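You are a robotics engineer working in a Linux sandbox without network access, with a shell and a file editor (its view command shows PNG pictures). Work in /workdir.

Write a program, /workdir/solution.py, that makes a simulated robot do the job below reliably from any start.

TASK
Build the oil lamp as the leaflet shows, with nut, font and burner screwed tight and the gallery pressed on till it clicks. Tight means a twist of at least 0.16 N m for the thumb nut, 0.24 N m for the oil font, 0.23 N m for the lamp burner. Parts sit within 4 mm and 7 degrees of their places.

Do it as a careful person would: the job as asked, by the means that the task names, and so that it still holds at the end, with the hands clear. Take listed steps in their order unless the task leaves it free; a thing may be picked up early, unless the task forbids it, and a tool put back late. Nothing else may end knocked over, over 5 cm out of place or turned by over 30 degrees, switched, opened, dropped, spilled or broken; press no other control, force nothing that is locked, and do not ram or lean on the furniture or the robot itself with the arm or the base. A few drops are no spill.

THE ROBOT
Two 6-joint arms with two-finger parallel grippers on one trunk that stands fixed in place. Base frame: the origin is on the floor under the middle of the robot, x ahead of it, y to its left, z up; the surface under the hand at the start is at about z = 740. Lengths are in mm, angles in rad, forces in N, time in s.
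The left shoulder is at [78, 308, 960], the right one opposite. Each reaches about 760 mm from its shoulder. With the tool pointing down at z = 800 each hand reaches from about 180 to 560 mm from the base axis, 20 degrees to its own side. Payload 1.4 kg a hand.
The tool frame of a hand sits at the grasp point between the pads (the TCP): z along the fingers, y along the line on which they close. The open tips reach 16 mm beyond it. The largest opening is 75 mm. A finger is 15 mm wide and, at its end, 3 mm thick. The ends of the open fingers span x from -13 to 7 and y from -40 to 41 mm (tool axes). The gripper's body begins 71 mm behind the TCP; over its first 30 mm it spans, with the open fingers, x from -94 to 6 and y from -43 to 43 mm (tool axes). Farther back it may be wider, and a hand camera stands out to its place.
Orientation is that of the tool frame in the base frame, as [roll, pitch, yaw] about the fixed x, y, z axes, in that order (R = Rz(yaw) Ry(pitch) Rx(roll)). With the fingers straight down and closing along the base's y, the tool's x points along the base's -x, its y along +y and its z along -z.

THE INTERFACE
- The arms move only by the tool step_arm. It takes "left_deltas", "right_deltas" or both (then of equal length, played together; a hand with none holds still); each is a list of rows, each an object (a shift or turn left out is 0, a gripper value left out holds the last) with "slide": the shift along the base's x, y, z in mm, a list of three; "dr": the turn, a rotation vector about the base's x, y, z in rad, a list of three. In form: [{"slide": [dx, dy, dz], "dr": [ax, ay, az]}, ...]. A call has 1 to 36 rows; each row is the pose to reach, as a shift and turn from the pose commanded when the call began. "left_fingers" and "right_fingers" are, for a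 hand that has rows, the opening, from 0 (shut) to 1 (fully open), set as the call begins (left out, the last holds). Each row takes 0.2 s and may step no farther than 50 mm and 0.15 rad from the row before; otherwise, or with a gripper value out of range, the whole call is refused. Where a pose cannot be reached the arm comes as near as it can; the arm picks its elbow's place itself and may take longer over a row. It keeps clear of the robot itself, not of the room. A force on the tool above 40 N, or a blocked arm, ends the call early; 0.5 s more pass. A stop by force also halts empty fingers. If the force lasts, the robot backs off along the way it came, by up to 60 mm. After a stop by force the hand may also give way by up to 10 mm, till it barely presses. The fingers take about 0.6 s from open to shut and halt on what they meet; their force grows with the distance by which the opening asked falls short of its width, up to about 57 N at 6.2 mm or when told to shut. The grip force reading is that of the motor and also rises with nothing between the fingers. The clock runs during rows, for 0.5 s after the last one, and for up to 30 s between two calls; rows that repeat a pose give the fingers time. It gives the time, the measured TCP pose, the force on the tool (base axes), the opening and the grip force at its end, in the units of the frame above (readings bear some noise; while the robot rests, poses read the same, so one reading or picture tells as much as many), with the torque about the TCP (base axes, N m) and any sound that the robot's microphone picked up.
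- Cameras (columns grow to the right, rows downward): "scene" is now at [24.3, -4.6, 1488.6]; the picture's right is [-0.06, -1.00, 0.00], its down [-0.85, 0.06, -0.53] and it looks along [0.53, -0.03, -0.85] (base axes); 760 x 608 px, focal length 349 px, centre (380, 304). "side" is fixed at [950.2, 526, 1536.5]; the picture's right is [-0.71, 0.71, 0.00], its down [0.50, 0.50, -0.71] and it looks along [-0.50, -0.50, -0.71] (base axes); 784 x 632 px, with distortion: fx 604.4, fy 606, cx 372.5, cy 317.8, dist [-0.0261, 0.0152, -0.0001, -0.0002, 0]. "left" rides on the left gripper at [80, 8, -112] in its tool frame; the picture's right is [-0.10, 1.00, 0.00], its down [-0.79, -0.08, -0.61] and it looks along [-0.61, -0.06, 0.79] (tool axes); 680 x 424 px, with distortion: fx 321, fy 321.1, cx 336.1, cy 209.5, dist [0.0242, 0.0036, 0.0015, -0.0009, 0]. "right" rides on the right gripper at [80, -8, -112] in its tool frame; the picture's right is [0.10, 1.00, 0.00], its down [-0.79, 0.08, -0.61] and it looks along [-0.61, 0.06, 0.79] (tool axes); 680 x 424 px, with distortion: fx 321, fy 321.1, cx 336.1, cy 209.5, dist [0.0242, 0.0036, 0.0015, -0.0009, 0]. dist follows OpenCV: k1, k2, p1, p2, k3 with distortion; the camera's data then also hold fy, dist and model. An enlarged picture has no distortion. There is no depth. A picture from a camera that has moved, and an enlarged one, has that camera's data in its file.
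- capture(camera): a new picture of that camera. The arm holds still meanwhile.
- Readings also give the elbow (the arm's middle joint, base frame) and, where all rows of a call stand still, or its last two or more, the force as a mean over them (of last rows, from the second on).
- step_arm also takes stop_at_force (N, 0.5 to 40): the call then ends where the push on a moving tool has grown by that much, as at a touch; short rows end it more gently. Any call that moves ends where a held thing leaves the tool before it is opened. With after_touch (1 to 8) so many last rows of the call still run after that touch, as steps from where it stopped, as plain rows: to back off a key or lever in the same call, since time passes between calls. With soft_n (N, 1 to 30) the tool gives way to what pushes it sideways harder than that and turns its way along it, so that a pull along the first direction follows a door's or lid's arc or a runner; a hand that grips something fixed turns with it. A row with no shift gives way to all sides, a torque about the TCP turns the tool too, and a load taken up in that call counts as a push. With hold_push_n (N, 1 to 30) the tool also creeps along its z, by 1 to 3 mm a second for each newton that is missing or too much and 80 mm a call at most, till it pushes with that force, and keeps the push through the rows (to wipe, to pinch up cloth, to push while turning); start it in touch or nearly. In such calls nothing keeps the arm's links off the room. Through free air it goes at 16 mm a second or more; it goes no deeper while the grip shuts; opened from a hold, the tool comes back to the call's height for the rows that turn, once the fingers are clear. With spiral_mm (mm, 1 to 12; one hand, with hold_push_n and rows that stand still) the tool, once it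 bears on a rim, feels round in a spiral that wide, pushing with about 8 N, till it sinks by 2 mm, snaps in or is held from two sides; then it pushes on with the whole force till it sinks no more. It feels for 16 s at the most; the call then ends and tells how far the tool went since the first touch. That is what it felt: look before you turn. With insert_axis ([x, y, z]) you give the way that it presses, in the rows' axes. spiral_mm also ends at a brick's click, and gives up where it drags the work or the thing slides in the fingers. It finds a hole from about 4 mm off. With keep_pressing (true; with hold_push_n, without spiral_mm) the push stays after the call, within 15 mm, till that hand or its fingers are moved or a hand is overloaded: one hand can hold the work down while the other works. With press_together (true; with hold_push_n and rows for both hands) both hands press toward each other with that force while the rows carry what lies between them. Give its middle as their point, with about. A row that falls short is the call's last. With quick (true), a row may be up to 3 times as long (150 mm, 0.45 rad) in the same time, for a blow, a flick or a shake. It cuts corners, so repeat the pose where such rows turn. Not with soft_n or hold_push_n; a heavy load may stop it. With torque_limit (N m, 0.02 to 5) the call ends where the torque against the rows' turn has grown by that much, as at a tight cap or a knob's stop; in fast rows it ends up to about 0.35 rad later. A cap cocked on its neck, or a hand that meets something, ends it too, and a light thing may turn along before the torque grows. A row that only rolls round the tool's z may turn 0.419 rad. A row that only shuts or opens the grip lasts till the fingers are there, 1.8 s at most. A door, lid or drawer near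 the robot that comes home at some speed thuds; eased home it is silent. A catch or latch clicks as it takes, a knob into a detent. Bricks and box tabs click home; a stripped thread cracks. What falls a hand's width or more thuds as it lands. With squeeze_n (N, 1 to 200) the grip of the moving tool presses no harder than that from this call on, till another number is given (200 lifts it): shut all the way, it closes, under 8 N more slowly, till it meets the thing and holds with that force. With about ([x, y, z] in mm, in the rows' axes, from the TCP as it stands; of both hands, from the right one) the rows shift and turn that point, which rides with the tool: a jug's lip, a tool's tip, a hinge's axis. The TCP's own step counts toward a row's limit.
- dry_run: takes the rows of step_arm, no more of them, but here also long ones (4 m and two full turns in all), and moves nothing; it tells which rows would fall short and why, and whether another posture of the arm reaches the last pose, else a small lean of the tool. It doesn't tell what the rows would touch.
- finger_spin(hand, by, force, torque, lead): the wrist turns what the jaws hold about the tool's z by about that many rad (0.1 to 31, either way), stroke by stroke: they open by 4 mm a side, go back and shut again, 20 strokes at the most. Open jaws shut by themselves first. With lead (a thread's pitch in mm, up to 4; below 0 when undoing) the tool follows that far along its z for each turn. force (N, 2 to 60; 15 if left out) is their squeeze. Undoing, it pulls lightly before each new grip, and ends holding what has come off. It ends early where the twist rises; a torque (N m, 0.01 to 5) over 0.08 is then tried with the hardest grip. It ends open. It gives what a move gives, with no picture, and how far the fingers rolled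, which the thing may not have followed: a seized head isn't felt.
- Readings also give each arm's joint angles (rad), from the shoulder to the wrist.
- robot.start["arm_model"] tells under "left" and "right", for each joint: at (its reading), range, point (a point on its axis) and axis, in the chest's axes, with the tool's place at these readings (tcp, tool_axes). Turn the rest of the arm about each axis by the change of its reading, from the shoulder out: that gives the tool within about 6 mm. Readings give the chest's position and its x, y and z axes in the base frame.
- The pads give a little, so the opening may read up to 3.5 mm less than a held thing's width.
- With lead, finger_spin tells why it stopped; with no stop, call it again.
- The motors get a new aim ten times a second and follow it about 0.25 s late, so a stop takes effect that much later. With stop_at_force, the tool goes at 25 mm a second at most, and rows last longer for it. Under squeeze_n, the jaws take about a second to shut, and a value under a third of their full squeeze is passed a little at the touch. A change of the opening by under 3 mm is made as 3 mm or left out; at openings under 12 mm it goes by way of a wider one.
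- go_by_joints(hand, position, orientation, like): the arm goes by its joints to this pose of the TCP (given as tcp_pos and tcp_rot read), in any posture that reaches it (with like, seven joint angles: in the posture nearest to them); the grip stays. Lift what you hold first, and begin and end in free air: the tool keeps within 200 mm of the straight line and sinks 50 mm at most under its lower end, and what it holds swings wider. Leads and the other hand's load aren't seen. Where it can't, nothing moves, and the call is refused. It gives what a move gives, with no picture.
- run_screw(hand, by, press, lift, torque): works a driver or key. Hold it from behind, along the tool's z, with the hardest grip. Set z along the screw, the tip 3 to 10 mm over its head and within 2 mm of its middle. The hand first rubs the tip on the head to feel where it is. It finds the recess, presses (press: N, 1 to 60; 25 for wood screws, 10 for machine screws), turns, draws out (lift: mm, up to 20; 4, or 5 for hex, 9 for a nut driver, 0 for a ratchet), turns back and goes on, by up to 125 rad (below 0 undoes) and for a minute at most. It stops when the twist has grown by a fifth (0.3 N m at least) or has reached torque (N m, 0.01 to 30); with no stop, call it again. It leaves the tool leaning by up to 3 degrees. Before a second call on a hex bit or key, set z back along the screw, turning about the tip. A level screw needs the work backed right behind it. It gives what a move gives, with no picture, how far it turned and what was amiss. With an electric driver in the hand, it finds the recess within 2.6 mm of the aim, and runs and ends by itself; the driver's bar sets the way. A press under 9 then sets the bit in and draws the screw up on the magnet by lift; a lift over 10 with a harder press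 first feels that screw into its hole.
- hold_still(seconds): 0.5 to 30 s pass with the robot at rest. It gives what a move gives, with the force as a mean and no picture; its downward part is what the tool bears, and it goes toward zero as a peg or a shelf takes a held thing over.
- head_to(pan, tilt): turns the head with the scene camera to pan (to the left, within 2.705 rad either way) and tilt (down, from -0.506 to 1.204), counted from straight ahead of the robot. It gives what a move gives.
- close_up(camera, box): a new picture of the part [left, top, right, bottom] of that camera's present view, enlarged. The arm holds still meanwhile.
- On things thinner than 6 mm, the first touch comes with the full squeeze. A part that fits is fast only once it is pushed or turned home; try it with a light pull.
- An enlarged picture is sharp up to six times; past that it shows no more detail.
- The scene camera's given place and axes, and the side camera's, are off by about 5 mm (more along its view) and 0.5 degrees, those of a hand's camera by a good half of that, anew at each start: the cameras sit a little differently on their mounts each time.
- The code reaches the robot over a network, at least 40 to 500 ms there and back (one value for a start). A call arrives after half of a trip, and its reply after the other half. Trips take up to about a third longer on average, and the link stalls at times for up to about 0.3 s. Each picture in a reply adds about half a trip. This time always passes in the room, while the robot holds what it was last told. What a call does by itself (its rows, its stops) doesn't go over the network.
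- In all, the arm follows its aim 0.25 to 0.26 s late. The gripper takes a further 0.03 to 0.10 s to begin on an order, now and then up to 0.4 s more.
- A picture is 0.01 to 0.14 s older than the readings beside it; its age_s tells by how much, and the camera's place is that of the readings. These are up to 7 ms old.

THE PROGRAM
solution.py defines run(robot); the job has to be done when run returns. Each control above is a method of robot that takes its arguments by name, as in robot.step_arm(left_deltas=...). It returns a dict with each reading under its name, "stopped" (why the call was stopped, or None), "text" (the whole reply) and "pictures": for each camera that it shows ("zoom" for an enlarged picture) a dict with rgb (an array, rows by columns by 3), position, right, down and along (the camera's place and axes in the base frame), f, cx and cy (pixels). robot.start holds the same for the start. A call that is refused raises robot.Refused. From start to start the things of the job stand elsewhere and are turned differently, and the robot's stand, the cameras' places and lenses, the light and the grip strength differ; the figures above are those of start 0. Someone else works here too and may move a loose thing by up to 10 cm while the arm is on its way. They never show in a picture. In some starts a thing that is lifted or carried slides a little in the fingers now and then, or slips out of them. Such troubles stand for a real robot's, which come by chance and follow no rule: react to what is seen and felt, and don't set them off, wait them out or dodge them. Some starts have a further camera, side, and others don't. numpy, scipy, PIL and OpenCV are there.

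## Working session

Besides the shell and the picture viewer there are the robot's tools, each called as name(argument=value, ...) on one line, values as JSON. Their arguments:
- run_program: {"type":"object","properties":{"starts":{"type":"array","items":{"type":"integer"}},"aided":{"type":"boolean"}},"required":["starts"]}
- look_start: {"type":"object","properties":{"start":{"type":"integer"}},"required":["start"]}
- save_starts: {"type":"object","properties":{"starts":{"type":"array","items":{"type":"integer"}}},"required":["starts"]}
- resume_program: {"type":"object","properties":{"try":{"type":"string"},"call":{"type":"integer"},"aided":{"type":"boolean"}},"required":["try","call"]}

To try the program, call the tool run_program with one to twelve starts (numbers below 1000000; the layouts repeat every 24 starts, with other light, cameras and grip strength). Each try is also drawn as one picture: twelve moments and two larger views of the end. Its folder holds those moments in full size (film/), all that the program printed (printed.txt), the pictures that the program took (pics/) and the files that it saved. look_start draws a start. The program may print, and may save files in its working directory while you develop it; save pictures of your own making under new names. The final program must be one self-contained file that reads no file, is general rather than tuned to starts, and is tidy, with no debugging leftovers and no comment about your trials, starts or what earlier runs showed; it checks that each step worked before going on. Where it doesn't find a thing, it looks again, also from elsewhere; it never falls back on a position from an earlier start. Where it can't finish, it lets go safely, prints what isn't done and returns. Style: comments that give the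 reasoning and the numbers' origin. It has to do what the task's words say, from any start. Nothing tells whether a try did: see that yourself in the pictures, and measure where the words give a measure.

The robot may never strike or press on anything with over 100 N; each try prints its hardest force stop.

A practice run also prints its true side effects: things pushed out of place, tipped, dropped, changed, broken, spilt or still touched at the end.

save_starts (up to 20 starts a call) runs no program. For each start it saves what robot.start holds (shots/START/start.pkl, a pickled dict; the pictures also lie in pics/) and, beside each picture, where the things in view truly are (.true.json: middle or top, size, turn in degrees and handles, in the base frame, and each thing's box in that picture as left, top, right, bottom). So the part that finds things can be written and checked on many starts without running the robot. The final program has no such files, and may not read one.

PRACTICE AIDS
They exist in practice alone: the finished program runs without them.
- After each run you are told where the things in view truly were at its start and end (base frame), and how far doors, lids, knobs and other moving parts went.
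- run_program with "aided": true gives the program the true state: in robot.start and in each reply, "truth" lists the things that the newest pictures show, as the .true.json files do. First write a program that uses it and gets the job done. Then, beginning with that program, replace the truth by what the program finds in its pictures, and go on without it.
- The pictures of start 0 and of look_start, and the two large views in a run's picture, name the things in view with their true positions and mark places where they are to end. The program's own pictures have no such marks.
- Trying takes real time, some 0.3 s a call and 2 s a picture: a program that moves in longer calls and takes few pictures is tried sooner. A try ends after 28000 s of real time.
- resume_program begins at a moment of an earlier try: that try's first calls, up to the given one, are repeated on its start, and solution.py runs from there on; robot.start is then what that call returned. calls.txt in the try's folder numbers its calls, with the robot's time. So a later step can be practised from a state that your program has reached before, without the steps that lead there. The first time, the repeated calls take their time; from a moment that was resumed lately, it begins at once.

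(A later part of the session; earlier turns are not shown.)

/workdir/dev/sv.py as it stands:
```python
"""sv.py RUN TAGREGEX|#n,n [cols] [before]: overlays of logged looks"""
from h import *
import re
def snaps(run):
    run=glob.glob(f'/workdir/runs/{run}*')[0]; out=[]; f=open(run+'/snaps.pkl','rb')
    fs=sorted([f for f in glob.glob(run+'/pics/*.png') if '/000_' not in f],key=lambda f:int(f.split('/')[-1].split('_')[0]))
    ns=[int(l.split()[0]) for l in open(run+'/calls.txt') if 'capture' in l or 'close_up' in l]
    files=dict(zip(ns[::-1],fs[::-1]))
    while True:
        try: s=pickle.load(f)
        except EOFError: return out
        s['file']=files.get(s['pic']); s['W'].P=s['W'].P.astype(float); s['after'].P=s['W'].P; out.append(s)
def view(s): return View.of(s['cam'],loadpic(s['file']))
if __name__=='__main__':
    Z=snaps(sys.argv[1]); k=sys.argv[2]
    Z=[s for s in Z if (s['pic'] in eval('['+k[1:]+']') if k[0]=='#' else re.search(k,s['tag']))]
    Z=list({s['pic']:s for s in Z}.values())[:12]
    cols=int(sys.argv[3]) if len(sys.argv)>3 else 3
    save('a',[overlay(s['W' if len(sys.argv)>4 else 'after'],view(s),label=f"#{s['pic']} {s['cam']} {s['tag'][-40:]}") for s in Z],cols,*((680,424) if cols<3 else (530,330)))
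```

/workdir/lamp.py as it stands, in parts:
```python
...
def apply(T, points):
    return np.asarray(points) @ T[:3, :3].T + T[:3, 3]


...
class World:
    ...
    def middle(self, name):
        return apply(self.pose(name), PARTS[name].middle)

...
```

```bash
cd /workdir; grep -E 'TURN|SITS|PICK|HELD|!!!!|====' runs/031_start1032/log.txt | sed -n '30,110p' | cut -c1-260
```

```text
 321   464 ==== DONE bead cpu 50
 322   464 PICK cup right tilt 26 merit 11.6 rise 45 [ 348.3 -228.3  740.4] err [-0.7  1.7  0.5] tilt 0.0/0
 329   477 HELD cup [-0.7  0.1 -0.5] [0.3 0.1 0. ] err [ 0.1  1.9 -0.5] tilt 0.0/0
 336   486 !!!! Trouble: FORCED drop of cup at [   7.8 -109.9   80. ]. @ add/put_on/travel/sweep
 355   511 PICK cup right tilt 32 merit 12.6 rise 45 [396.4 -84.5 737.6] err [-3.6  4.3 -2.3] tilt 1.8/0
 367   526 HELD cup [ 0.8 -0.   0.9] [-0.1 -0.2  0.2] err [ 1.3  8.7 -3.2] tilt 1.8/0
 396   557 SITS cup [ 0.1  0.1 -0.6] [0.1 0.1] err [-3.1  3.3  1.4] tilt 0.1/0 base err [-3.2  3.2  0.9] tilt 0.0/0
 396   557 ==== DONE cup cpu 65
 397   557 PICK nut left tilt 26 merit 11.8 rise 45 [369.5 352.5 740.2] err [-8.5  4.5  0.2] tilt 0.0/0
 406   572 HELD nut [ 0.2 -0.   0.7] [-0.1 -0.  -0.1] err [-8.3  4.3  0.2] tilt 0.0/0
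 413   586 !!!! Trouble: FORCED drop of nut at [ 24.1   6.1 199.7]. @ add/put_on/travel/sweep
 432   618 PICK nut right tilt 26 merit 12.4 rise 45 [539.2 -57.7 740. ] err [-1.8  4.3  0. ] tilt 0.0/180
 444   638 HELD nut [ 0.1 -0.   0.2] [-0.   0.2 -0. ] err [-1.7  4.   0.1] tilt 0.0/180
 468   664 TURN nut False [13  5 10 10] med 0.10 1.00 z 151.8 yaw -120 true [883.0, 895.0] -155.0 base [387.0, 11.0, 824.0] -97.0 0
 476   671 SITS nut [-0.1 -0.2 -0.9] [0.  0.3] err [-3.6  2.6  1.1] tilt 0.3/180 base err [-3.4  2.8  0.9] tilt 0.0/0
 494   704 TURN nut False [ 5 11  5  3 12  6 13 12  8 12 13 12  9] med 0.10 3.89 z 144.1 yaw 131 true [883.0, 895.0] -18.0 base [387.0, 11.0, 824.0] -97.0 0
 518   737 TURN nut False [ 9  8  4  8 10  9 10 13  9  8  8  8  6] med 0.09 3.89 z 144.3 yaw -92 true [883.0, 895.0] 118.0 base [387.0, 11.0, 824.0] -97.0 0
 540   770 !!!! Trouble: the right arm stopped: stopped in row 3 (right hand): the force on the tool passed its limit at 40 N (the readings are from after the stop); the commanded pose is now the measured one. @ add/screw/turn/follow/send
 571   807 TURN nut False [-3  5  7  5 10  7 10  7  5  5  9  6  5] med 0.09 3.90 z 144.6 yaw 44 true [883.0, 895.0] 30.0 base [387.0, 11.0, 824.0] -97.0 0
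 593   839 TURN nut False [11  9  7  5  8 11  3  9 12  6 10 11  8] med 0.09 3.89 z 144.7 yaw -180 true [884.0, 896.0] 171.0 base [387.0, 11.0, 824.0] -97.0 0
 615   871 TURN nut False [ 7  2  7  6 12  5  6 10  6  7  3 13 10] med 0.09 3.90 z 145.0 yaw -43 true [883.0, 895.0] -52.0 base [387.0, 11.0, 824.0] -97.0 0
 638   904 TURN nut False [12  5 10  8  7 10  3  5 12  6  6  9  7] med 0.09 3.90 z 144.3 yaw 94 true [883.0, 895.0] 94.0 base [387.0, 11.0, 824.0] -98.0 0
 659   936 TURN nut False [ 9  7  6  1  7  6  8 12  7  9  6  4 -3] med 0.09 3.90 z 144.1 yaw -130 true [883.0, 895.0] -131.0 base [387.0, 11.0, 824.0] -98.0 0
 680   966 TURN nut False [ 7  9 16  9  6 10 12  5  7  5  6  9  5] med 0.09 3.89 z 144.3 yaw 7 true [883.0, 895.0] 6.0 base [387.0, 11.0, 824.0] -98.0 0
 694   987 !!!! Trouble: the left arm stopped: stopped in row 3 (left hand): the force on the tool passed its limit at 40 N (the readings are from after the stop); the commanded pose is now the measured one. @ add/screw/turn/follow/send
 727  1027 TURN nut False [ 8  9  6  7  0  7 12  8  6 10 12  8  9] med 0.09 3.89 z 144.1 yaw 145 true [883.0, 895.0] 81.0 base [387.0, 11.0, 824.0] -98.0 0
 749  1059 TURN nut False [ 6  3  9 16  7 11  6  4 12  7  7 11  9] med 0.09 3.90 z 143.8 yaw -79 true [883.0, 895.0] -141.0 base [387.0, 11.0, 824.0] -98.0 0
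 769  1089 TURN nut False [ 3  4  7  3  6 11  8 11  4  9  8  6  8] med 0.09 3.89 z 144.4 yaw 58 true [883.0, 895.0] -5.0 base [387.0, 11.0, 824.0] -98.0 0
 790  1120 TURN nut False [11 12  9  6  5 11  9  7  7  8 -2 13 -1] med 0.09 3.89 z 144.1 yaw -165 true [883.0, 896.0] 133.0 base [387.0, 11.0, 824.0] -98.0 0
 810  1150 TURN nut False [ 6 12  6  7  8  9  9 11 15  8 11 11  9] med 0.09 3.89 z 144.0 yaw -28 true [883.0, 896.0] -92.0 base [387.0, 11.0, 824.0] -98.0 0
 834  1184 TURN nut False [ 5  5  5  8 11  8 13  9  8 14 12  0  9] med 0.09 3.90 z 143.8 yaw 109 true [883.0, 896.0] 41.0 base [387.0, 11.0, 824.0] -98.0 0
 854  1214 TURN nut False [11  9  7  8 10  7  9 12 13 10 12 10] med 0.09 3.59 z 144.4 yaw -97 true [883.0, 895.0] -161.0 base [387.0, 11.0, 824.0] -98.0 0
 877  1246 TURN nut False [ 8  7  4  5 14 10 10 12 10  9  7 14  6] med 0.09 3.89 z 144.3 yaw 40 true [883.0, 895.0] -26.0 base [387.0, 11.0, 824.0] -98.0 0
 900  1279 TURN nut False [ 7  4  7  8 13  8 11  6  7  7 10  5  9] med 0.09 3.90 z 144.3 yaw 176 true [883.0, 895.0] 113.0 base [387.0, 11.0, 824.0] -98.0 0
 923  1312 TURN nut False [10  7 11 10  9 14  9  6  5 11 11 10  9] med 0.09 3.89 z 144.1 yaw -46 true [883.0, 895.0] -110.0 base [387.0, 11.0, 824.0] -98.0 0
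 944  1343 TURN nut False [10 10 10  4 12  2  8 15 -1  7 12 10 11] med 0.09 3.89 z 144.2 yaw 91 true [883.0, 895.0] 26.0 base [387.0, 11.0, 824.0] -98.0 0
 967  1376 TURN nut False [ 2  5  9  8  1 12 13 10  8 11 10 11 14] med 0.09 3.89 z 144.6 yaw -133 true [883.0, 895.0] 163.0 base [387.0, 11.0, 824.0] -98.0 0
 989  1407 TURN nut False [10  7 -2 10  8  9  8  9  9 13  9  5 11] med 0.09 3.89 z 144.5 yaw 4 true [883.0, 895.0] -60.0 base [387.0, 11.0, 824.0] -98.0 0
1010  1438 TURN nut False [ 7  9  7 12 10  8 10  8  4 13 13  9  4] med 0.09 3.89 z 144.4 yaw 141 true [883.0, 895.0] 78.0 base [387.0, 11.0, 824.0] -98.0 0
1034  1472 TURN nut False [-1  5 10  5  9 10  7 15 12  8 10  4 12] med 0.09 3.89 z 144.7 yaw -82 true [883.0, 895.0] -146.0 base [387.0, 11.0, 824.0] -98.0 0
1060  1507 TURN nut False [ 6  7  6  8 14 10  6 12 10  0 10  6  9] med 0.09 3.90 z 144.3 yaw 55 true [883.0, 895.0] -9.0 base [387.0, 11.0, 824.0] -98.0 0
1082  1538 TURN nut False [12  8 13  9 16 10 11  6 10  6  6  8 14] med 0.09 3.89 z 144.6 yaw -168 true [883.0, 895.0] 130.0 base [387.0, 11.0, 824.0] -98.0 0
1102  1568 TURN nut False [ 7 -1 11  7 12 14 12  9 14  2  7 12  9] med 0.09 3.89 z 144.3 yaw -31 true [883.0, 895.0] -99.0 base [387.0, 11.0, 824.0] -98.0 0
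1124  1601 TURN nut False [ 9 -8  9  4  0  9 13  8  4 12  8  6  6] med 0.09 3.90 z 144.3 yaw 106 true [883.0, 895.0] 41.0 base [387.0, 11.0, 824.0] -98.0 0
1150  1636 TURN nut False [ 8 10  7 10  8 12  9 -1 13 12 13  9  8] med 0.09 3.90 z 144.6 yaw -118 true [883.0, 895.0] 177.0 base [387.0, 11.0, 824.0] -98.0 0
1175  1671 TURN nut False [ 7 10  7  8  7  9  4  9 11 12  7 12  3] med 0.09 3.89 z 144.7 yaw 20 true [883.0, 895.0] -45.0 base [387.0, 11.0, 824.0] -98.0 0
1197  1703 TURN nut False [12 13  7 10 10  8  1 11 13 11  8  6 13] med 0.09 3.89 z 144.7 yaw 157 true [883.0, 895.0] 90.0 base [387.0, 11.0, 824.0] -98.0 0
1219  1734 TURN nut False [ 4  7  2  8 12  7  6 10  6 12  9  7 10] med 0.09 3.89 z 144.5 yaw -67 true [883.0, 895.0] -134.0 base [387.0, 11.0, 824.0] -98.0 0
1241  1766 TURN nut False [12  6 10 11  9 10  9  4  6  6  9 13  8] med 0.09 3.89 z 144.0 yaw 70 true [883.0, 895.0] 5.0 base [387.0, 11.0, 824.0] -98.0 0
1262  1797 TURN nut False [ 5  6  6  9  9  8  9  8 13 12  8 12 13] med 0.09 3.89 z 144.6 yaw -153 true [883.0, 895.0] 148.0 base [387.0, 11.0, 824.0] -98.0 0
1284  1828 TURN nut False [ 4 11  4 13  8  9  9  5 11  7 13  3  9] med 0.09 3.90 z 144.6 yaw -16 true [883.0, 898.0] -64.0 base [387.0, 11.0, 824.0] -98.0 0
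1304  1858 TURN nut False [ 9 -5  9  5  5  9 10  5 12  1  6  7  9] med 0.09 3.89 z 144.3 yaw 121 true [883.0, 895.0] 83.0 base [387.0, 11.0, 824.0] -98.0 0
1329  1893 TURN nut False [ 8  7  6 10  7  7 13 12 12 16  8  6  6] med 0.09 3.90 z 144.1 yaw -102 true [883.0, 896.0] -140.0 base [387.0, 11.0, 824.0] -98.0 0
1355  1928 TURN nut False [ 4 11  6  9 10 16 10 10 11 14  9  8  9] med 0.09 3.89 z 144.6 yaw 35 true [883.0, 895.0] 0.0 base [387.0, 11.0, 824.0] -98.0 0
1379  1961 TURN nut False [ 4  8  0  9  6 14  5 10  4  9  4  9  4] med 0.09 3.89 z 144.7 yaw 172 true [883.0, 895.0] 136.0 base [387.0, 11.0, 824.0] -98.0 0
1383  1972 !!!! Trouble: the nut does not get tight. @ add/screw
1413  2010 TURN nut False [ 3 10 11 12  8  9  3  7  8  5  6  6  7] med 0.09 3.89 z 144.4 yaw -51 true [883.0, 895.0] -87.0 base [387.0, 11.0, 824.0] -98.0 0
1434  2040 TURN nut False [11 12 -3 11  6  5  7 11  7 11 12  7  6] med 0.09 3.79 z 144.3 yaw 91 true [883.0, 895.0] 57.0 base [387.0, 11.0, 824.0] -98.0 0
1455  2071 TURN nut False [12 13  5 10  0  6  5 10  4  3  2 11  9] med 0.09 3.89 z 144.1 yaw -132 true [883.0, 895.0] -167.0 base [387.0, 11.0, 824.0] -98.0 0
1478  2104 TURN nut False [11  5 15 10  6  8 10  4  8  7 12 10 10] med 0.09 3.89 z 144.2 yaw 6 true [883.0, 895.0] -29.0 base [387.0, 11.0, 824.0] -98.0 0
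1502  2138 TURN nut False [ 8  6 -1  8 10  7 10  7  9  2  7  4 10] med 0.09 3.89 z 144.1 yaw 142 true [883.0, 895.0] 108.0 base [387.0, 11.0, 824.0] -98.0 0
1523  2170 TURN nut False [ 9  7  8  6  4  6 -3  7  7 -1 13  8  6] med 0.09 3.89 z 144.6 yaw -80 true [884.0, 897.0] -114.0 base [387.0, 11.0, 824.0] -98.0 0
1547  2203 TURN nut False [ 8  2  6  8 11  9  1  6 10 10  9  9  7] med 0.09 3.79 z 144.6 yaw 63 true [883.0, 895.0] 37.0 base [387.0, 11.0, 824.0] -98.0 0
1569  2235 TURN nut False [16  9  8  9  6  5 10  9  5 11 -1 -2 13] med 0.09 3.90 z 144.5 yaw -161 true [884.0, 896.0] 172.0 base [387.0, 11.0, 824.0] -98.0 0
1591  2267 TURN nut False [ 6  6 14 11  9  1 13  5  9  0 13  4  9] med 0.09 3.89 z 144.3 yaw -24 true [883.0, 895.0] -51.0 base [387.0, 11.0, 824.0] -98.0 0
1612  2298 TURN nut False [11  8 12  7  7 10 14 10  6 13  3 10  6] med 0.09 3.80 z 144.3 yaw 118 true [883.0, 895.0] 104.0 base [387.0, 11.0, 824.0] -98.0 0
1638  2333 TURN nut False [ 3  6  8  5 10  8 11  5  5  9  6 11 12] med 0.09 3.80 z 144.9 yaw -100 true [883.0, 895.0] -110.0 base [387.0, 11.0, 824.0] -98.0 0
1662  2367 TURN nut False [ 9  8 10 -2  8 12 12 11  8  8  8 12  3] med 0.09 3.79 z 144.4 yaw 43 true [883.0, 895.0] 34.0 base [387.0, 11.0, 824.0] -98.0 0
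1685  2400 TURN nut False [ 7  8  3  9 10 11  8  9 12  5 -4  7  6] med 0.09 3.89 z 144.2 yaw -180 true [883.0, 895.0] 174.0 base [387.0, 11.0, 824.0] -98.0 0
1705  2430 TURN nut False [12  8  6  5  9 12 13  8 10  2  3 10  7] med 0.09 3.89 z 144.0 yaw -43 true [883.0, 895.0] -42.0 base [387.0, 11.0, 824.0] -98.0 0
1732  2466 TURN nut False [ 5  6  8 12 12  9  6  9  7 10 10  7  9] med 0.09 3.79 z 144.8 yaw 100 true [883.0, 897.0] 108.0 base [387.0, 10.0, 824.0] -98.0 0
1755  2498 TURN nut False [10 11  9  7 11 15  4  5  8 12  7 11  7] med 0.09 3.89 z 144.4 yaw -123 true [883.0, 895.0] -115.0 base [387.0, 10.0, 824.0] -98.0 0
1781  2534 TURN nut False [ 7 10 12  6  8  7  7  5  6  6 11  9  7] med 0.09 3.89 z 144.2 yaw 14 true [883.0, 896.0] 30.0 base [388.0, 10.0, 824.0] -98.0 0
1793  2553 !!!! Trouble: the left arm stopped: stopped in row 3 (left hand): the force on the tool passed its limit at 40 N (the readings are from after the stop); the commanded pose is now the measured one. @ add/screw/turn/follow/send
1824  2592 TURN nut False [12  6  4  7  7 12  8  8  7 13  8  3  6] med 0.09 3.90 z 144.3 yaw 151 true [883.0, 896.0] 115.0 base [387.0, 10.0, 824.0] -98.0 0
1849  2626 TURN nut False [12  2  4 11 11  7  6  9  8  8 12  9 12] med 0.09 3.89 z 144.6 yaw -72 true [883.0, 895.0] -106.0 base [387.0, 10.0, 824.0] -98.0 0
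1869  2656 TURN nut False [ 8  9  4 10  9  8 14 11 10 12 -1  5  8] med 0.09 3.89 z 144.6 yaw 65 true [883.0, 895.0] 32.0 base [387.0, 10.0, 824.0] -98.0 0
1889  2686 TURN nut False [10  8 10  4  4 14  8  9 10 16 15 16  6] med 0.09 3.89 z 144.5 yaw -158 true [883.0, 895.0] 169.0 base [387.0, 10.0, 824.0] -98.0 0
1911  2718 TURN nut False [ 8 12 12  6  8 12  5 11  4  9  8  9  5] med 0.09 3.89 z 144.9 yaw -21 true [883.0, 895.0] -54.0 base [387.0, 10.0, 824.0] -98.0 0
1935  2752 TURN nut False [ 4  7  4  8  8  9 10  6  7  8 15  9  5] med 0.09 3.89 z 144.5 yaw 116 true [883.0, 895.0] 83.0 base [387.0, 10.0, 824.0] -98.0 0
1956  2783 TURN nut False [ 9 10  9  2 10 14  4  9  7  7 11  4 10] med 0.09 3.90 z 144.7 yaw -107 true [883.0, 895.0] -133.0 base [387.0, 10.0, 824.0] -98.0 0
```

```bash
cd /workdir; awk '$1>=300 && $1<=375' runs/031_start1040/log.txt | cut -c1-260
```

```text
 300   404 LOOK#300 right add/fetch/check_hold leafl:0.94 base:0.50 font:0.84 block:0.94 crown:0.91 burne:0.77 cup:0.91 dome:0.88 black:0.79 stem:0.64 bead:0.83 | max move (1.0, 'bead')
 301   404 LOOK#301 scene add/put_on/check/look leafl:0.91 base:0.62 shade:0.90 holde:0.97 font:0.92 burne:0.45 cup:0.97 chimn:0.94 nut:0.89 wick:0.82 sprea:0.61 dome:0.73 stem:1.00 brass:0.70 | max move (0.1, 'wick')
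 302   409   mv r 17 add/put_on/travel/sweep/follow/send/call F [-5.2 -2.5 -2.3] Mz -0.02 w 37.3 28.5
 303   412   mv l 15 add/put_on/watch/travel/sweep/follow/send/call F [-0.6 -1.4  0.6] Mz 0.03 w 75.0 0.0
 304   412 LOOK#304 left add/put_on/watch/check/look leafl:0.81 base:0.78 holde:0.81 block:0.79 crown:0.85 galle:0.62 chimn:0.98 stem:0.86 brass:0.69 bead:0.50 | max move (1.1, 'brass ring') | bead [ -3.9   1.1 180.6] [ 0.3 -0.2]
 305   412 LOOK#305 right add/put_on/check_hold leafl:0.96 base:0.89 shade:0.92 font:0.90 burne:0.76 cup:0.91 sprea:0.92 bead:0.82 | max move (2.2, 'bead') | bead [ -0.8   1.1 180.9] [-0.2  0.6]
 306   412 LOOK#306 left add/put_on/look_twice/look base:0.63 holde:0.91 galle:0.97 bead:0.52 | max move (0.3, 'bead') | bead [ -0.8   1.3 180.8] [-0.   0.4]
 307   412 LOOK#307 right add/put_on/look_twice/look leafl:0.95 base:0.88 shade:0.93 font:0.94 burne:0.75 cup:0.94 sprea:0.90 brass:0.86 bead:0.82 | max move (0.2, 'shade') | bead [ -0.7   1.2 180.9] [-0.1  0.5]
 308   414   mv r 1 add/put_on/glide/follow/send/call F [0.3 0.1 3. ] Mz -0.05 w 37.3 28.0
 309   414 LOOK#309 left add/put_on/line_up/look_twice/look base:0.57 holde:0.95 galle:0.97 bead:0.55 | max move (1.2, 'bead') | bead [ -0.8  -0.9 174.4] [0.2 0.1]
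 310   414 LOOK#310 right add/put_on/line_up/look_twice/look leafl:0.97 base:0.88 shade:0.95 font:0.96 block:1.00 burne:0.74 cup:0.94 sprea:0.92 brass:0.86 bead:0.82 | max move (0.5, 'bead') | bead [ -1.5  -1.8 174.2] [-0.  0.]
 311   416   mv r 1 add/put_on/line_up/settle/glide/follow/send/call F [0.6 0.8 1. ] Mz -0.02 w 37.3 27.7
 312   417   mv r 1 add/put_on/line_up/settle/glide/follow/send/call F [-2.2 -2.9 -1.9] Mz 0.04 w 37.3 27.7
 313   418   mv r 1 add/put_on/line_up/settle/glide/follow/send/call F [-4.5 -4.4 -2.1] Mz 0.01 w 37.3 27.2
 313   418   settled 3 [-0.3  0.1  0.4] bias [ -2.3  -7.9  18.7 -14.8   0.4   2.8]
 314   419   mv r 4 add/put_on/glide/follow/send/call F [-3.9 -3.4 -0.7] Mz -0.05 w 37.3 27.7
 315   419 LOOK#315 left add/put_on/look_twice/look base:0.68 holde:0.90 galle:0.96 bead:0.74 | max move (1.1, 'bead') | bead [ -0.2  -0.2 164. ] [ 5.9 -0.5]
 316   419 LOOK#316 right add/put_on/look_twice/look leafl:0.96 base:0.87 shade:0.98 font:0.94 burne:0.79 cup:0.94 sprea:0.87 stem:0.95 brass:0.90 bead:0.61 | max move (1.0, 'bead') | bead [ -1.4  -0.9 163.9] [ 4.8 -0.8]
 317   421   mv r 5 add/put_on/lower/glide/follow/send/call F [-5.5 -4.1 -3.6] Mz -0.11 w 37.3 27.5
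 318   423   mv r 5 add/put_on/lower/glide/follow/send/call F [-1.9 -1.1 10. ] Mz -0.01 w 37.3 28.0
 319   427   mv r 18 add/put_on/lower/follow/send/call F [1.  1.1 1.8] Mz 0.04 w 37.3 27.9
 320   429   mv r 5 add/put_on/lower/glide/follow/send/call F [ 0.5  1.  10.7] Mz -0.02 w 37.3 27.8
 321   433   mv r 18 add/put_on/lower/follow/send/call F [-2.9 -1.8  1.4] Mz -0.06 w 37.3 27.6
 322   435   mv r 5 add/put_on/lower/glide/follow/send/call F [ 0.5 -0.8  9. ] Mz -0.06 w 37.3 27.8
 323   439   mv r 18 add/put_on/lower/follow/send/call F [-1.8 -1.5  1. ] Mz -0.06 w 37.3 28.1
 324   440   mv r 5 add/put_on/lower/glide/follow/send/call F [-0.6 -0.2  8.2] Mz 0.0 w 37.3 27.6
 325   445   mv r 18 add/put_on/lower/follow/send/call F [-2.9 -2.4 -0.8] Mz -0.04 w 37.3 28.0
 326   449   mv r 18 add/put_on/lower/glide/follow/send/call F [-2.9 -1.8 13.6] Mz -0.06 w 37.3 27.6
 327   450   mv r 2 add/put_on/release/follow/send/call F [1.1 1.9 0.4] Mz -0.01 w 37.3 27.4
 328   451   mv r 3 add/put_on/release/fingers/follow/send/call F [-0.2  0.   0. ] Mz -0.03 w 54.3 0.1
 329   452   mv r 4 add/put_on/back_off/glide/follow/send/call F [-2.7 -1.8 -3.8] Mz 0.03 w 54.3 0.0
 330   452 LOOK#330 left add/put_on/inspect leafl:0.97 base:0.43 holde:0.87 block:0.97 crown:0.95 galle:0.66 chimn:0.93 stem:0.77 brass:0.94 bead:0.07 | max move (1.0, 'stem')
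 331   452 LOOK#331 right add/put_on/inspect/close_look/look base:0.71 shade:0.97 font:0.94 burne:0.81 cup:0.95 sprea:0.84 dome:0.79 stem:0.91 brass:0.98 bead:0.02 | max move (0.8, 'bead')
 332   454   mv l 1 add/put_on/inspect/watch/travel/sweep/follow/send/call F [0.6 0.8 2. ] Mz -0.01 w 75.0 0.0
 333   454 LOOK#333 left add/put_on/inspect/watch/check/look leafl:0.82 base:0.49 holde:0.74 block:0.88 crown:0.81 galle:0.76 chimn:0.86 stem:0.91 brass:0.79 bead:0.24 | max move (0.5, 'brass ring')
 334   454 LOOK#334 left add/put_on/inspect/find_on_lamp/try_out bead:0.65 | max move (0.3, 'bead')
 334   454 SITS bead [-0.2  0.1 33.3] [ 0.8 -0.4] err [0.  3.  0.6] tilt 0.9/180 base err [0.  4.  0.2] tilt 0.0/0
 334   454 !!!! Trouble: the bead does not sit right. @ add
 335   455   mv l 2 free_hands/release/follow/send/call F [ 0.5  0.5 -0.4] Mz 0.02 w 75.0 0.1
 336   457   mv l 3 free_hands/release/fingers/follow/send/call F [-1.6  0.7 -0.3] Mz -0.02 w 75.0 0.1
 337   458   mv l 4 free_hands/back_off/glide/follow/send/call F [5.4 3.2 0.9] Mz 0.01 w 75.0 0.1
 338   459   mv r 2 free_hands/release/follow/send/call F [-0.1 -1.8 -0.6] Mz 0.04 w 54.3 0.0
 339   460   mv r 3 free_hands/release/fingers/follow/send/call F [-1.7 -0.9 -0.2] Mz -0.03 w 71.3 0.2
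 340   462   mv r 4 free_hands/back_off/glide/follow/send/call F [-0.7 -0.9 -2. ] Mz 0.0 w 71.3 0.0
 341   465   mv l 15 survey/park/travel/sweep/follow/send/call F [0.  0.  1.4] Mz -0.05 w 75.0 0.0
 342   468   mv r 10 survey/park/travel/sweep/follow/send/call F [ 2.7 -0.2  4.3] Mz 0.03 w 71.3 0.1
 350   468 LOOK#343 scene survey holde:0.92 galle:0.85 | max move (0.1, 'holder')
 350   468 LOOK#344 scene survey base:0.82 holde:0.91 block:0.96 crown:0.93 burne:0.75 cup:0.91 galle:0.86 chimn:0.80 sprea:0.81 dome:0.86 black:0.91 stem:0.95 brass:0.89 bead:0.80 | max move (0.5, 'stem')
 350   468 LOOK#345 scene survey base:0.83 shade:1.00 font:0.96 burne:0.78 cup:0.92 chimn:0.89 nut:0.92 wick:0.90 sprea:0.74 dome:0.86 black:0.94 stem:0.95 brass:0.83 bead:0.78 | max move (0.2, 'shade')
 350   468 LOOK#346 scene survey shade:1.00 wick:0.92 | max move (0.0, 'wick')
 350   468 LOOK#347 scene survey leafl:1.00 holde:0.87 | max move (0.3, 'holder')
 350   468 LOOK#348 scene survey leafl:0.99 base:0.87 holde:0.88 block:1.00 burne:0.79 cup:0.93 sprea:0.89 bead:0.88 | max move (0.1, 'spreader')
 350   468 LOOK#349 scene survey leafl:1.00 base:0.83 shade:0.96 font:0.92 burne:0.77 cup:0.94 sprea:0.91 bead:0.91 | max move (0.2, 'spreader')
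 350   468 LOOK#350 scene survey shade:0.95 font:0.93 | max move (0.1, 'shade')
 350   468 LOOK#343 scene survey/seek/find  | max move 
 350   468 LOOK#344 scene survey/seek/find  | max move 
 350   468 LOOK#345 scene survey/seek/find  | max move 
 350   468 LOOK#346 scene survey/seek/find  | max move 
 350   468 LOOK#347 scene survey/seek/find  | max move 
 350   468 LOOK#348 scene survey/seek/find  | max move 
 350   468 LOOK#349 scene survey/seek/find  | max move 
 350   468 LOOK#350 scene survey/seek/find  | max move 
 351   468 LOOK#351 scene add/check/look leafl:0.93 base:0.62 shade:0.94 holde:0.84 font:0.92 block:0.90 crown:0.94 burne:0.44 cup:0.90 galle:0.89 chimn:0.94 nut:0.86 wick:0.71 sprea:0.66 dome:0.83 stem:0.94 brass:0.64 bead:0.51 | max move (0.2, 'shade')
 351   468 PICK bead right tilt 26 merit 17.1 rise 47 [425.5  12.7 878.9] err [-0.3  2.9  0.9] tilt 1.8/180
 352   474   mv r 11 add/fetch/take/pick/travel/sweep/follow/send/call F [0.1 0.9 0.6] Mz 0.03 w 53.1 0.1
 353   474 LOOK#353 right add/fetch/take/pick/check/look leafl:0.81 base:0.73 shade:0.96 font:0.98 block:0.88 burne:0.65 cup:0.92 sprea:0.66 stem:0.96 brass:0.88 bead:0.92 | max move (0.7, 'bead')
 353   474   settled 0 [ 0.4 -1.7 -1.1] bias [ -2.3  -7.9  18.7 -14.8   0.4   2.8]
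 354   476   mv r 3 add/fetch/take/pick/glide/follow/send/call F [-2.8 -1.5 -0.3] Mz 0.04 w 53.1 0.0
 355   476 LOOK#355 right add/fetch/take/pick/check/close_look/look leafl:0.95 base:0.79 shade:0.94 font:0.92 burne:0.81 cup:0.92 sprea:0.80 stem:0.88 brass:0.93 bead:0.87 | max move (0.3, 'bead')
 356   477   mv r 3 add/fetch/take/pick/grasp/settle/glide/follow/send/call F [4.7 5.1 1. ] Mz 0.0 w 53.1 0.0
 356   477   settled 1 [-0.7 -0.3 -0.1] bias [ -2.3  -9.1  21.1 -16.3   0.6   3.2]
 357   479   mv r 3 add/fetch/take/pick/grasp/fingers/follow/send/call F [3.7 4.1 1. ] Mz -0.04 w 23.5 0.1
 358   480 !!!! Trouble: the fingers did not close on the bead. @ add/fetch/take/pick/grasp
 359   481   mv r 2 free_hands/release/follow/send/call F [ 0.2 -0.1  1.2] Mz 0.0 w 7.4 33.3
 360   482   mv r 3 free_hands/release/fingers/follow/send/call F [-1.3 -1.6  0.5] Mz 0.01 w 24.4 0.0
 361   484   mv r 4 free_hands/back_off/glide/follow/send/call F [-0.7 -0.8 -5.7] Mz -0.02 w 24.4 0.1
 362   487   mv r 11 survey/park/travel/sweep/follow/send/call F [3.1 2.8 5.1] Mz -0.08 w 24.4 0.1
 370   487 LOOK#363 scene survey holde:0.91 galle:0.85 | max move (0.1, 'holder')
 370   487 LOOK#364 scene survey base:0.79 holde:0.93 block:0.96 crown:0.94 burne:0.73 cup:0.91 galle:0.84 chimn:0.84 sprea:0.85 dome:0.88 black:0.88 stem:0.93 brass:0.47 bead:0.07 | max move (0.4, 'spreader')
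 370   487 LOOK#365 scene survey base:0.75 shade:1.00 font:0.94 burne:0.75 cup:0.91 chimn:0.82 nut:0.89 wick:0.95 sprea:0.87 dome:0.90 black:0.91 stem:0.95 brass:0.51 bead:0.06 | max move (0.4, 'shade')
 370   487 LOOK#366 scene survey shade:1.00 wick:1.00 | max move (0.1, 'shade')
 370   487 LOOK#367 scene survey leafl:1.00 holde:0.86 | max move (0.1, 'leaflet')
 370   487 LOOK#368 scene survey leafl:0.99 base:0.88 holde:0.89 block:1.00 burne:0.78 cup:0.97 sprea:0.87 bead:0.09 | max move (0.1, 'spreader')
 370   487 LOOK#369 scene survey leafl:1.00 base:0.92 shade:0.96 font:0.91 burne:0.79 cup:0.93 sprea:0.87 bead:0.06 | max move (0.1, 'spreader')
 370   487 LOOK#370 scene survey shade:0.96 font:0.93 | max move (0.1, 'shade')
 370   487 LOOK#363 scene survey/seek/find  | max move 
 370   487 LOOK#364 scene survey/seek/find  | max move 
 370   487 LOOK#365 scene survey/seek/find  | max move 
 370   487 LOOK#366 scene survey/seek/find  | max move 
 370   487 LOOK#367 scene survey/seek/find  | max move 
 370   487 LOOK#368 scene survey/seek/find  | max move 
 370   487 LOOK#369 scene survey/seek/find  | max move 
 370   487 LOOK#370 scene survey/seek/find  | max move 
 371   487 LOOK#371 scene add/check/look leafl:0.93 base:0.58 shade:0.92 holde:0.84 font:0.92 block:0.90 crown:0.92 burne:0.43 cup:1.00 galle:0.89 chimn:0.92 nut:0.86 wick:0.74 sprea:0.62 dome:0.83 stem:0.94 brass:0.50 bead:0.08 | max move (0.1, 'wick')
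 371   487 PICK bead left tilt 44 merit 23.1 rise 47 [426.5  13.1 878.5] err [ 0.2  4.1 34.4] tilt 1.5/180
 372   493   mv l 11 add/fetch/take/pick/travel/sweep/follow/send/call F [-0.2  1.1  2.3] Mz -0.06 w 52.9 0.1
 373   493 LOOK#373 left add/fetch/take/pick/check/look leafl:0.91 base:0.57 shade:0.75 holde:0.84 block:0.91 burne:0.57 cup:0.19 sprea:0.88 bead:0.12 | max move (0.1, 'spreader')
 374   493 LOOK#374 left add/fetch/take/pick/check/close_look/look leafl:0.98 base:0.62 holde:0.91 block:0.97 burne:0.53 cup:0.24 sprea:0.95 bead:0.13 | max move (0.1, 'spreader')
 374   493 !!!! Trouble: the bead is not where it should be. @ add/fetch/take/pick/check
 375   494   mv l 2 free_hands/release/follow/send/call F [ 2.4 -1.4  0.5] Mz 0.03 w 52.9 0.0
```

```bash
cd /workdir; grep -E '!!!!.*(left the tool|not to be seen|not where|no longer)' runs/0{25,26,27,28,29,30,31}_*/log.txt | sed 's/the commanded pose is now the measured one//; s/Trouble: //; s/runs.//; s/.log.txt//' | cut -c1-220
```

```text
025_start7: 233   385 !!!! the stem is no longer where it was. @ add/expect
025_start9: 133   201 !!!! the base is not where it should be. @ site_base/fetch/pick/expect
025_start9: 234   311 !!!! the brass ring is no longer where it was. @ add/expect
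028_start0: 735  1038 !!!! the base is no longer where it was. @ add/screw/check
028_start0: 760  1079 !!!! the base is no longer where it was. @ add/screw/check
028_start0: 820  1172 !!!! the base is no longer where it was. @ add/screw/check
028_start5: 184   271 !!!! the burner is no longer where it was. @ add/check
028_start5: 245   338 !!!! the brass ring is not where it should be. @ add/fetch/take/pick/check
028_start5: 296   388 !!!! the spreader is no longer where it was. @ add/check
028_start5: 592   846 !!!! the left arm stopped: stopped in row 31 (left hand): the held thing left the tool; . @ add/screw/turn/follow/send
028_start5: 616   875 !!!! the right arm stopped: stopped in row 10 (right hand): the held thing left the tool; . @ add/screw/turn/follow/send
028_start5: 640   903 !!!! the left arm stopped: stopped in row 18 (left hand): the held thing left the tool; . @ add/screw/turn/follow/send
028_start5: 660   926 !!!! the left arm stopped: stopped in row 15 (left hand): the held thing left the tool; . @ add/screw/turn/follow/send
028_start5: 702   978 !!!! the left arm stopped: stopped in row 27 (left hand): the held thing left the tool; . @ add/screw/turn/follow/send
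028_start5: 723  1002 !!!! the right arm stopped: stopped in row 13 (right hand): the held thing left the tool; . @ add/screw/turn/follow/send
028_start7:1197  1974 !!!! the base is no longer where it was. @ add/screw/check
028_start7:1220  2016 !!!! the base is no longer where it was. @ add/screw/check
028_start7:1235  2038 !!!! the base is no longer where it was. @ add/screw/check
028_start9: 148   218 !!!! the block is no longer where it was. @ site_base/set_down/check
028_start9: 200   279 !!!! the block is no longer where it was. @ add/fetch/take/pick/check
028_start9: 279   382 !!!! the black ring is not where it should be. @ add/fetch/take/pick/check
029_start10:1004  1328 !!!! the left arm stopped: stopped in row 1 (left hand): the held thing left the tool; . @ free_hands/lift/glide/follow/send
029_start10:1023  1347 !!!! the gallery is not where it should be. @ add/fetch/take/pick/check
029_start10:1042  1366 !!!! the gallery is not where it should be. @ add/fetch/take/pick/check
029_start2:  47   112 !!!! the font is not where it should be. @ site_base/move_aside/fetch/take/pick/check
029_start5: 319   443 !!!! the wick is no longer where it was. @ add/put_on/watch/check
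029_start7:  47   112 !!!! the burner is no longer where it was. @ site_base/move_aside/fetch/take/pick/check
029_start7:1180  1930 !!!! the right arm stopped: stopped in row 4 (right hand): the held thing left the tool; . @ add/put_on/travel/sweep/follow/send
029_start7:1203  1964 !!!! the gallery is not where it should be. @ add/fetch/take/pick/check
029_start7:1222  1994 !!!! the gallery is not where it should be. @ add/fetch/take/pick/check
029_start7:1241  2023 !!!! the gallery is not where it should be. @ add/fetch/take/pick/check
029_start7:1260  2052 !!!! the gallery is not where it should be. @ add/fetch/take/pick/check
029_start7:1279  2082 !!!! the gallery is not where it should be. @ add/fetch/take/pick/check
029_start7:1298  2112 !!!! the gallery is not where it should be. @ add/fetch/take/pick/check
029_start9:  47   105 !!!! the dome is not where it should be. @ site_base/move_aside/fetch/take/pick/check
029_start9: 377   531 !!!! the right arm stopped: stopped in row 7 (right hand): the held thing left the tool; . @ add/put_on/travel/sweep/follow/send
030_start1008: 485   769 !!!! the dome is not where it should be. @ add/fetch/take/move_aside/fetch/take/pick/check
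030_start1008:1255  1843 !!!! the nut is no longer where it was. @ add/check
030_start1010:  91   165 !!!! the cup is not where it should be. @ site_base/move_aside/fetch/take/pick/check
030_start1010: 201   340 !!!! the brass ring is no longer where it was. @ add/check
030_start1010: 230   386 !!!! the nut is no longer where it was. @ add/put_on/check
030_start1013: 107   189 !!!! the burner is no longer where it was. @ site_base/take/pick/check
030_start1013: 441   590 !!!! the wick is no longer where it was. @ add/put_on/check
030_start1013: 572   758 !!!! the wick is no longer where it was. @ add/put_on/check
030_start1013:1416  1887 !!!! the wick is not where it should be. @ add/fetch/take/move_aside/fetch/take/pick/check
030_start1015: 168   243 !!!! the left arm stopped: stopped in row 11 (left hand): the held thing left the tool; . @ site_base/set_down/hop/follow/send
030_start1015: 382   498 !!!! the brass ring and the lamp are not where they should be. @ add/put_on/look_twice
030_start1015: 385   506 !!!! the left arm stopped: stopped in row 8 (left hand): the held thing left the tool; . @ free_hands/set_down/travel/sweep/follow/send
030_start1017:  90   140 !!!! the burner is not where it should be. @ site_base/move_aside/fetch/take/pick/check
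030_start1017: 234   315 !!!! the burner is no longer where it was. @ add/put_on/check
030_start1017: 427   530 !!!! the burner is no longer where it was. @ add/put_on/check
030_start1017: 504   630 !!!! the burner is no longer where it was. @ add/check
030_start1018: 559  1011 !!!! the nut is not where it should be. @ add/fetch/take/pick/check
030_start49: 125   231 !!!! the black ring is not where it should be. @ add/fetch/take/pick/check
030_start49: 334   552 !!!! the wick is no longer where it was. @ add/put_on/check
030_start51: 144   203 !!!! the chimney is no longer where it was. @ add/put_on/check
030_start51: 196   293 !!!! the brass ring is no longer where it was. @ add/put_on/check
030_start51: 470   622 !!!! the wick is no longer where it was. @ add/put_on/check
030_start51: 788  1032 !!!! the wick is no longer where it was. @ add/put_on/check
030_start52: 266   367 !!!! the burner is no longer where it was. @ add/put_on/check
030_start52: 385   509 !!!! the nut is not where it should be. @ add/fetch/take/pick/check
030_start52: 687   924 !!!! the burner is no longer where it was. @ add/put_on/check
030_start59: 248   349 !!!! the chimney is no longer where it was. @ add/put_on/check
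030_start59: 426   580 !!!! the chimney is no longer where it was. @ add/put_on/check
030_start59: 741  1034 !!!! the chimney is no longer where it was. @ add/put_on/check
031_start1033: 243   310 !!!! the right arm stopped: stopped in row 5 (right hand): the held thing left the tool; . @ add/put_on/bring_near/travel/sweep/follow/send
031_start1033: 321   408 !!!! the right arm stopped: stopped in row 7 (right hand): the held thing left the tool; . @ add/put_on/bring_near/travel/sweep/follow/send
031_start1033: 773   980 !!!! the left arm stopped: stopped in row 5 (left hand): the held thing left the tool; . @ add/fetch/lift/glide/follow/send
031_start1033: 795  1022 !!!! the font is not where it should be. @ add/fetch/take/pick/check
031_start1036: 218   304 !!!! the brass ring is not where it should be. @ add/fetch/take/pick/check
031_start1037: 158   268 !!!! the dome and the lamp are not where they should be. @ add/put_on/look_twice
031_start1039:1075  1329 !!!! the spreader is no longer where it was. @ add/put_on/check
031_start1040: 106   165 !!!! the black ring is not to be seen in the fingers. @ add/fetch/check_hold
031_start1040: 108   168 !!!! the left arm stopped: stopped in row 1 (left hand): the held thing left the tool; . @ free_hands/lift/glide/follow/send
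031_start1040: 374   493 !!!! the bead is not where it should be. @ add/fetch/take/pick/check
031_start1040: 390   506 !!!! the bead is not where it should be. @ add/fetch/take/pick/check
031_start1040: 406   519 !!!! the bead is not where it should be. @ add/fetch/take/pick/check
031_start1040: 422   532 !!!! the bead is not where it should be. @ add/fetch/take/pick/check
031_start1040: 438   545 !!!! the bead is not where it should be. @ add/fetch/take/pick/check
031_start1041: 119   177 !!!! the spreader is not where it should be. @ site_base/move_aside/fetch/take/pick/check
```

```bash
cd /workdir; cat dev/mv.py; cat dev/jb.py; cat dev/t10.py; grep -E 'LOOK#' runs/031_start1032/log.txt | awk '$1>=397 && $1<=447' | cut -c1-150
```

```text
"""mv.py RUN:#n ... -> overlays from several runs"""
from sv import *
ims=[]
for a in sys.argv[2:]:
    run,k=a.split(':'); Z={s['pic']:s for s in snaps(run)}
    for n in map(int,k.split(',')):
        s=Z[n]; ims.append(overlay(s['after'],view(s),label=f"{run} #{n} {s['cam']} {s['tag'][-30:]}"))
        print(run,n,{k:(np.round(s['after'].middle(k)-s['truth'][k]['centre'],0).tolist()) for k in s['shares'] if k in s['truth'] and s['shares'][k]<0.45})
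c=int(sys.argv[1]); save('a',ims,c,*((680,500) if c<3 else (500,400)))
"""job state at a logged look"""
from sv import *
import lamp
def job_at(run,n):
    d=glob.glob(f'/workdir/runs/{run}*')[0]; J,_=pickle.load(open(d+'/cp_site_base.pkl','rb'))
    s=[s for s in snaps(run) if s['n']<=n][-1]; W=s['after']; J.world.__dict__.update(W.__dict__); return J
def why(space,q,balls):
    out={}
    things,other=space.things,space.other_arm
    space.things,space.other_arm={},np.zeros((0,4)); out['room']=space.clearance(q,balls,60)
    out['trunk']=trunk_gaps(moved(forward(space.hand,q),balls[::-2])).min(-1)
    space.other_arm=other; out['other']=space.clearance(q,balls,60); space.other_arm=np.zeros((0,4))
    for n,T in things.items():
        space.things={n:T}; g=space.clearance(q,balls,60)
        if (g<out['room']).any(): out[n]=g
    space.things,space.other_arm=things,other
    return {k:np.round(v,1).tolist() for k,v in out.items()}
"""fallen-part planning dry runs: t10.py seed names..."""
from fake import *
import resource
rng=np.random.default_rng(int(sys.argv[1]))
for name in sys.argv[2:] or ORDER:
    P=PARTS[name]
    for tilt in sorted({P.resting_tilt(k*DEG,5) for k in range(0,91 if P.reversible else 181)}-{0}):
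        st=int(rng.integers(12)); J=make(LAY[st]); W=J.world; R=J.rig
        J.planner.choose_site(); site=J.planner.lane[1]; J.planner.lane=np.array([site,site])
        W.put('base',pose(rz(rng.uniform(0,6)),[*site,TABLE]))
        for n in ORDER[:ORDER.index(name)]: W.put(n,W.pose('base')@up(PARTS[n].seat),'base')
        for n in J.planner.in_lane(J.planner.lane): W.forget(n)
        W.forget(name); J.scout.lost=lambda:[] if name in W.local else [name]
        while True:
            xy=site+rng.normal(0,170,2); T=P.lying(rz(rng.uniform(0,6.3))@ry(tilt),xy)
            if R.table.margin(xy)>20 and min(distance(h,xy) for h in SIDE)<660 and all(part_gaps(PARTS[o],W.pose(o),part_balls(name,T),50)>3 for o in W.local): break
        W.put(name,T); t0=time.process_time(); SAID.clear(); ok=J.attempt(J.add,name)
        print(name,f'{tilt/DEG:.0f}',xy.round(),'ok' if ok else 'FAIL',f'cpu {time.process_time()-t0:.0f}',' '.join(R.moves),sorted(set(R.notes)),resource.getrusage(0).ru_maxrss//1000,flush=True)
 397   557 LOOK#397 scene add/check/look leafl:0.93 shade:0.90 font:0.95 block:0.76 burne:0.46 galle:0.90 base:0.76 dome:0.73 stem:0.93 cup:0.87 | max
 400   565 LOOK#400 left add/fetch/take/pick/check/look leafl:0.63 shade:0.89 font:0.81 chimn:0.60 nut:0.94 | max move (0.5, 'nut')
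 403   568 LOOK#403 left add/fetch/take/pick/check/close_look/look shade:1.00 chimn:0.78 nut:0.88 | max move (0.4, 'nut')
 408   573 LOOK#408 left add/fetch/check_hold shade:0.96 chimn:0.93 nut:0.88 | max move (0.9, 'nut')
 410   578 LOOK#410 scene add/put_on/check/look leafl:0.91 shade:0.56 holde:0.84 crown:0.94 block:0.92 burne:0.50 galle:0.84 chimn:0.74 sprea:0.84 bas
 425   592 LOOK#418 scene survey holde:0.88 crown:0.93 burne:0.84 | max move (0.2, 'crown')
 425   592 LOOK#419 scene survey holde:0.86 block:0.95 burne:0.85 galle:0.82 sprea:0.71 base:0.87 dome:0.83 black:0.89 stem:0.96 bead:0.72 cup:0.94 | 
 425   592 LOOK#420 scene survey shade:0.96 font:0.95 chimn:0.84 wick:0.94 base:0.76 dome:0.84 black:0.93 stem:0.96 bead:0.69 cup:0.90 | max move (0.3
 425   592 LOOK#421 scene survey shade:1.00 chimn:0.88 wick:0.91 | max move (0.1, 'shade')
 425   592 LOOK#422 scene survey leafl:0.99 holde:0.91 | max move (0.0, 'leaflet')
 425   592 LOOK#423 scene survey leafl:0.99 holde:0.88 block:1.00 sprea:0.81 | max move (0.4, 'spreader')
 425   592 LOOK#424 scene survey shade:0.95 wick:0.92 | max move (0.0, 'wick')
 425   592 LOOK#425 scene survey shade:0.96 wick:0.93 | max move (0.0, 'wick')
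 425   592 LOOK#418 scene survey/seek/find  | max move 
 425   592 LOOK#419 scene survey/seek/find nut:0.91 | max move (0.0, 'nut')
 425   592 LOOK#420 scene survey/seek/find  | max move 
 425   592 LOOK#421 scene survey/seek/find  | max move 
 425   592 LOOK#422 scene survey/seek/find  | max move 
 425   592 LOOK#423 scene survey/seek/find  | max move 
 425   592 LOOK#424 scene survey/seek/find  | max move 
 425   592 LOOK#425 scene survey/seek/find  | max move 
 427   611 LOOK#427 right survey/seek/examine/peer/look leafl:0.94 shade:0.84 holde:0.86 font:0.86 block:0.91 sprea:0.58 base:0.72 dome:0.85 black:0.7
 430   618 LOOK#430 right survey/seek/examine/peer/look leafl:0.96 holde:0.88 block:0.85 burne:0.68 sprea:0.80 cup:0.95 | max move (0.1, 'leaflet')
 431   618 LOOK#431 right survey/seek/examine nut:0.78 | max move (0.0, 'nut')
 432   618 LOOK#432 scene add/check/look leafl:0.93 shade:0.88 font:0.98 block:0.92 galle:0.88 chimn:0.78 wick:0.76 base:0.73 dome:0.73 stem:0.93 cup:
 434   626 LOOK#434 right add/fetch/take/pick/check/look shade:0.68 font:0.62 block:1.00 chimn:0.72 sprea:0.59 base:0.74 dome:0.78 black:0.64 stem:0.6
 437   629 LOOK#437 right add/fetch/take/pick/check/close_look/look block:1.00 base:0.91 nut:0.72 | max move (0.4, 'nut')
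 446   639 LOOK#446 right add/fetch/check_hold shade:0.95 font:0.79 block:0.85 base:0.84 nut:0.74 | max move (1.4, 'nut')
 447   639 LOOK#447 scene add/put_on/check/look leafl:0.89 shade:0.89 holde:0.83 font:0.96 block:0.93 galle:0.87 chimn:0.83 wick:0.85 base:0.76 dome:0
```

```bash
cd /workdir; cat dev/sv.py; cat > dev/crop.py <<'E'
"""crop.py COLS RUN:n:name ... -> raw crops round a part"""
from sv import *
ims=[]
for a in sys.argv[2:]:
    run,k,name=a.split(':'); Z={s['pic']:s for s in snaps(run)}
    for n in map(int,k.split(',')):
        s=Z[n]; v=view(s); W=s['after']; eye=W.eye(v); X=apply(inv(eye),W.middle(name)); c=np.array(v.c)+v.f*X[:2]/X[2]; r=np.mean(v.f)*PARTS[name].reach*1.4/X[2]
        M=np.array([[200/r,0,200-c[0]*200/r],[0,200/r,200-c[1]*200/r]]); im=cv2.warpAffine(v.rgb,M,(400,400),flags=cv2.INTER_CUBIC)
        cv2.putText(im,f"{run} #{n} tilt {s['truth'].get(name,{}).get('tilt')}",(4,16),0,0.5,(255,255,0),1); ims.append(im)
c=int(sys.argv[1]); ims+= [0*ims[0]]*(-len(ims)%c)
cv2.imwrite('/workdir/pics/a.png',np.vstack([np.hstack(ims[i:i+c]) for i in range(0,len(ims),c)])[...,::-1])
E
cd dev && python crop.py 3 031_start1032:403,408,431,437,446:nut
```

```text
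"""sv.py RUN TAGREGEX|#n,n [cols] [before]: overlays of logged looks"""
from h import *
import re
def snaps(run):
    run=glob.glob(f'/workdir/runs/{run}*')[0]; out=[]; f=open(run+'/snaps.pkl','rb')
    fs=sorted([f for f in glob.glob(run+'/pics/*.png') if '/000_' not in f],key=lambda f:int(f.split('/')[-1].split('_')[0]))
    ns=[int(l.split()[0]) for l in open(run+'/calls.txt') if 'capture' in l or 'close_up' in l]
    files=dict(zip(ns[::-1],fs[::-1]))
    while True:
        try: s=pickle.load(f)
        except EOFError: return out
        s['file']=files.get(s['pic']); s['W'].P=s['W'].P.astype(float); s['after'].P=s['W'].P; out.append(s)
def view(s): return View.of(s['cam'],loadpic(s['file']))
if __name__=='__main__':
    Z=snaps(sys.argv[1]); k=sys.argv[2]
    Z=[s for s in Z if (s['pic'] in eval('['+k[1:]+']') if k[0]=='#' else re.search(k,s['tag']))]
    Z=list({s['pic']:s for s in Z}.values())[:12]
    cols=int(sys.argv[3]) if len(sys.argv)>3 else 3
    save('a',[overlay(s['W' if len(sys.argv)>4 else 'after'],view(s),label=f"#{s['pic']} {s['cam']} {s['tag'][-40:]}") for s in Z],cols,*((680,424) if cols<3 else (530,330)))
```

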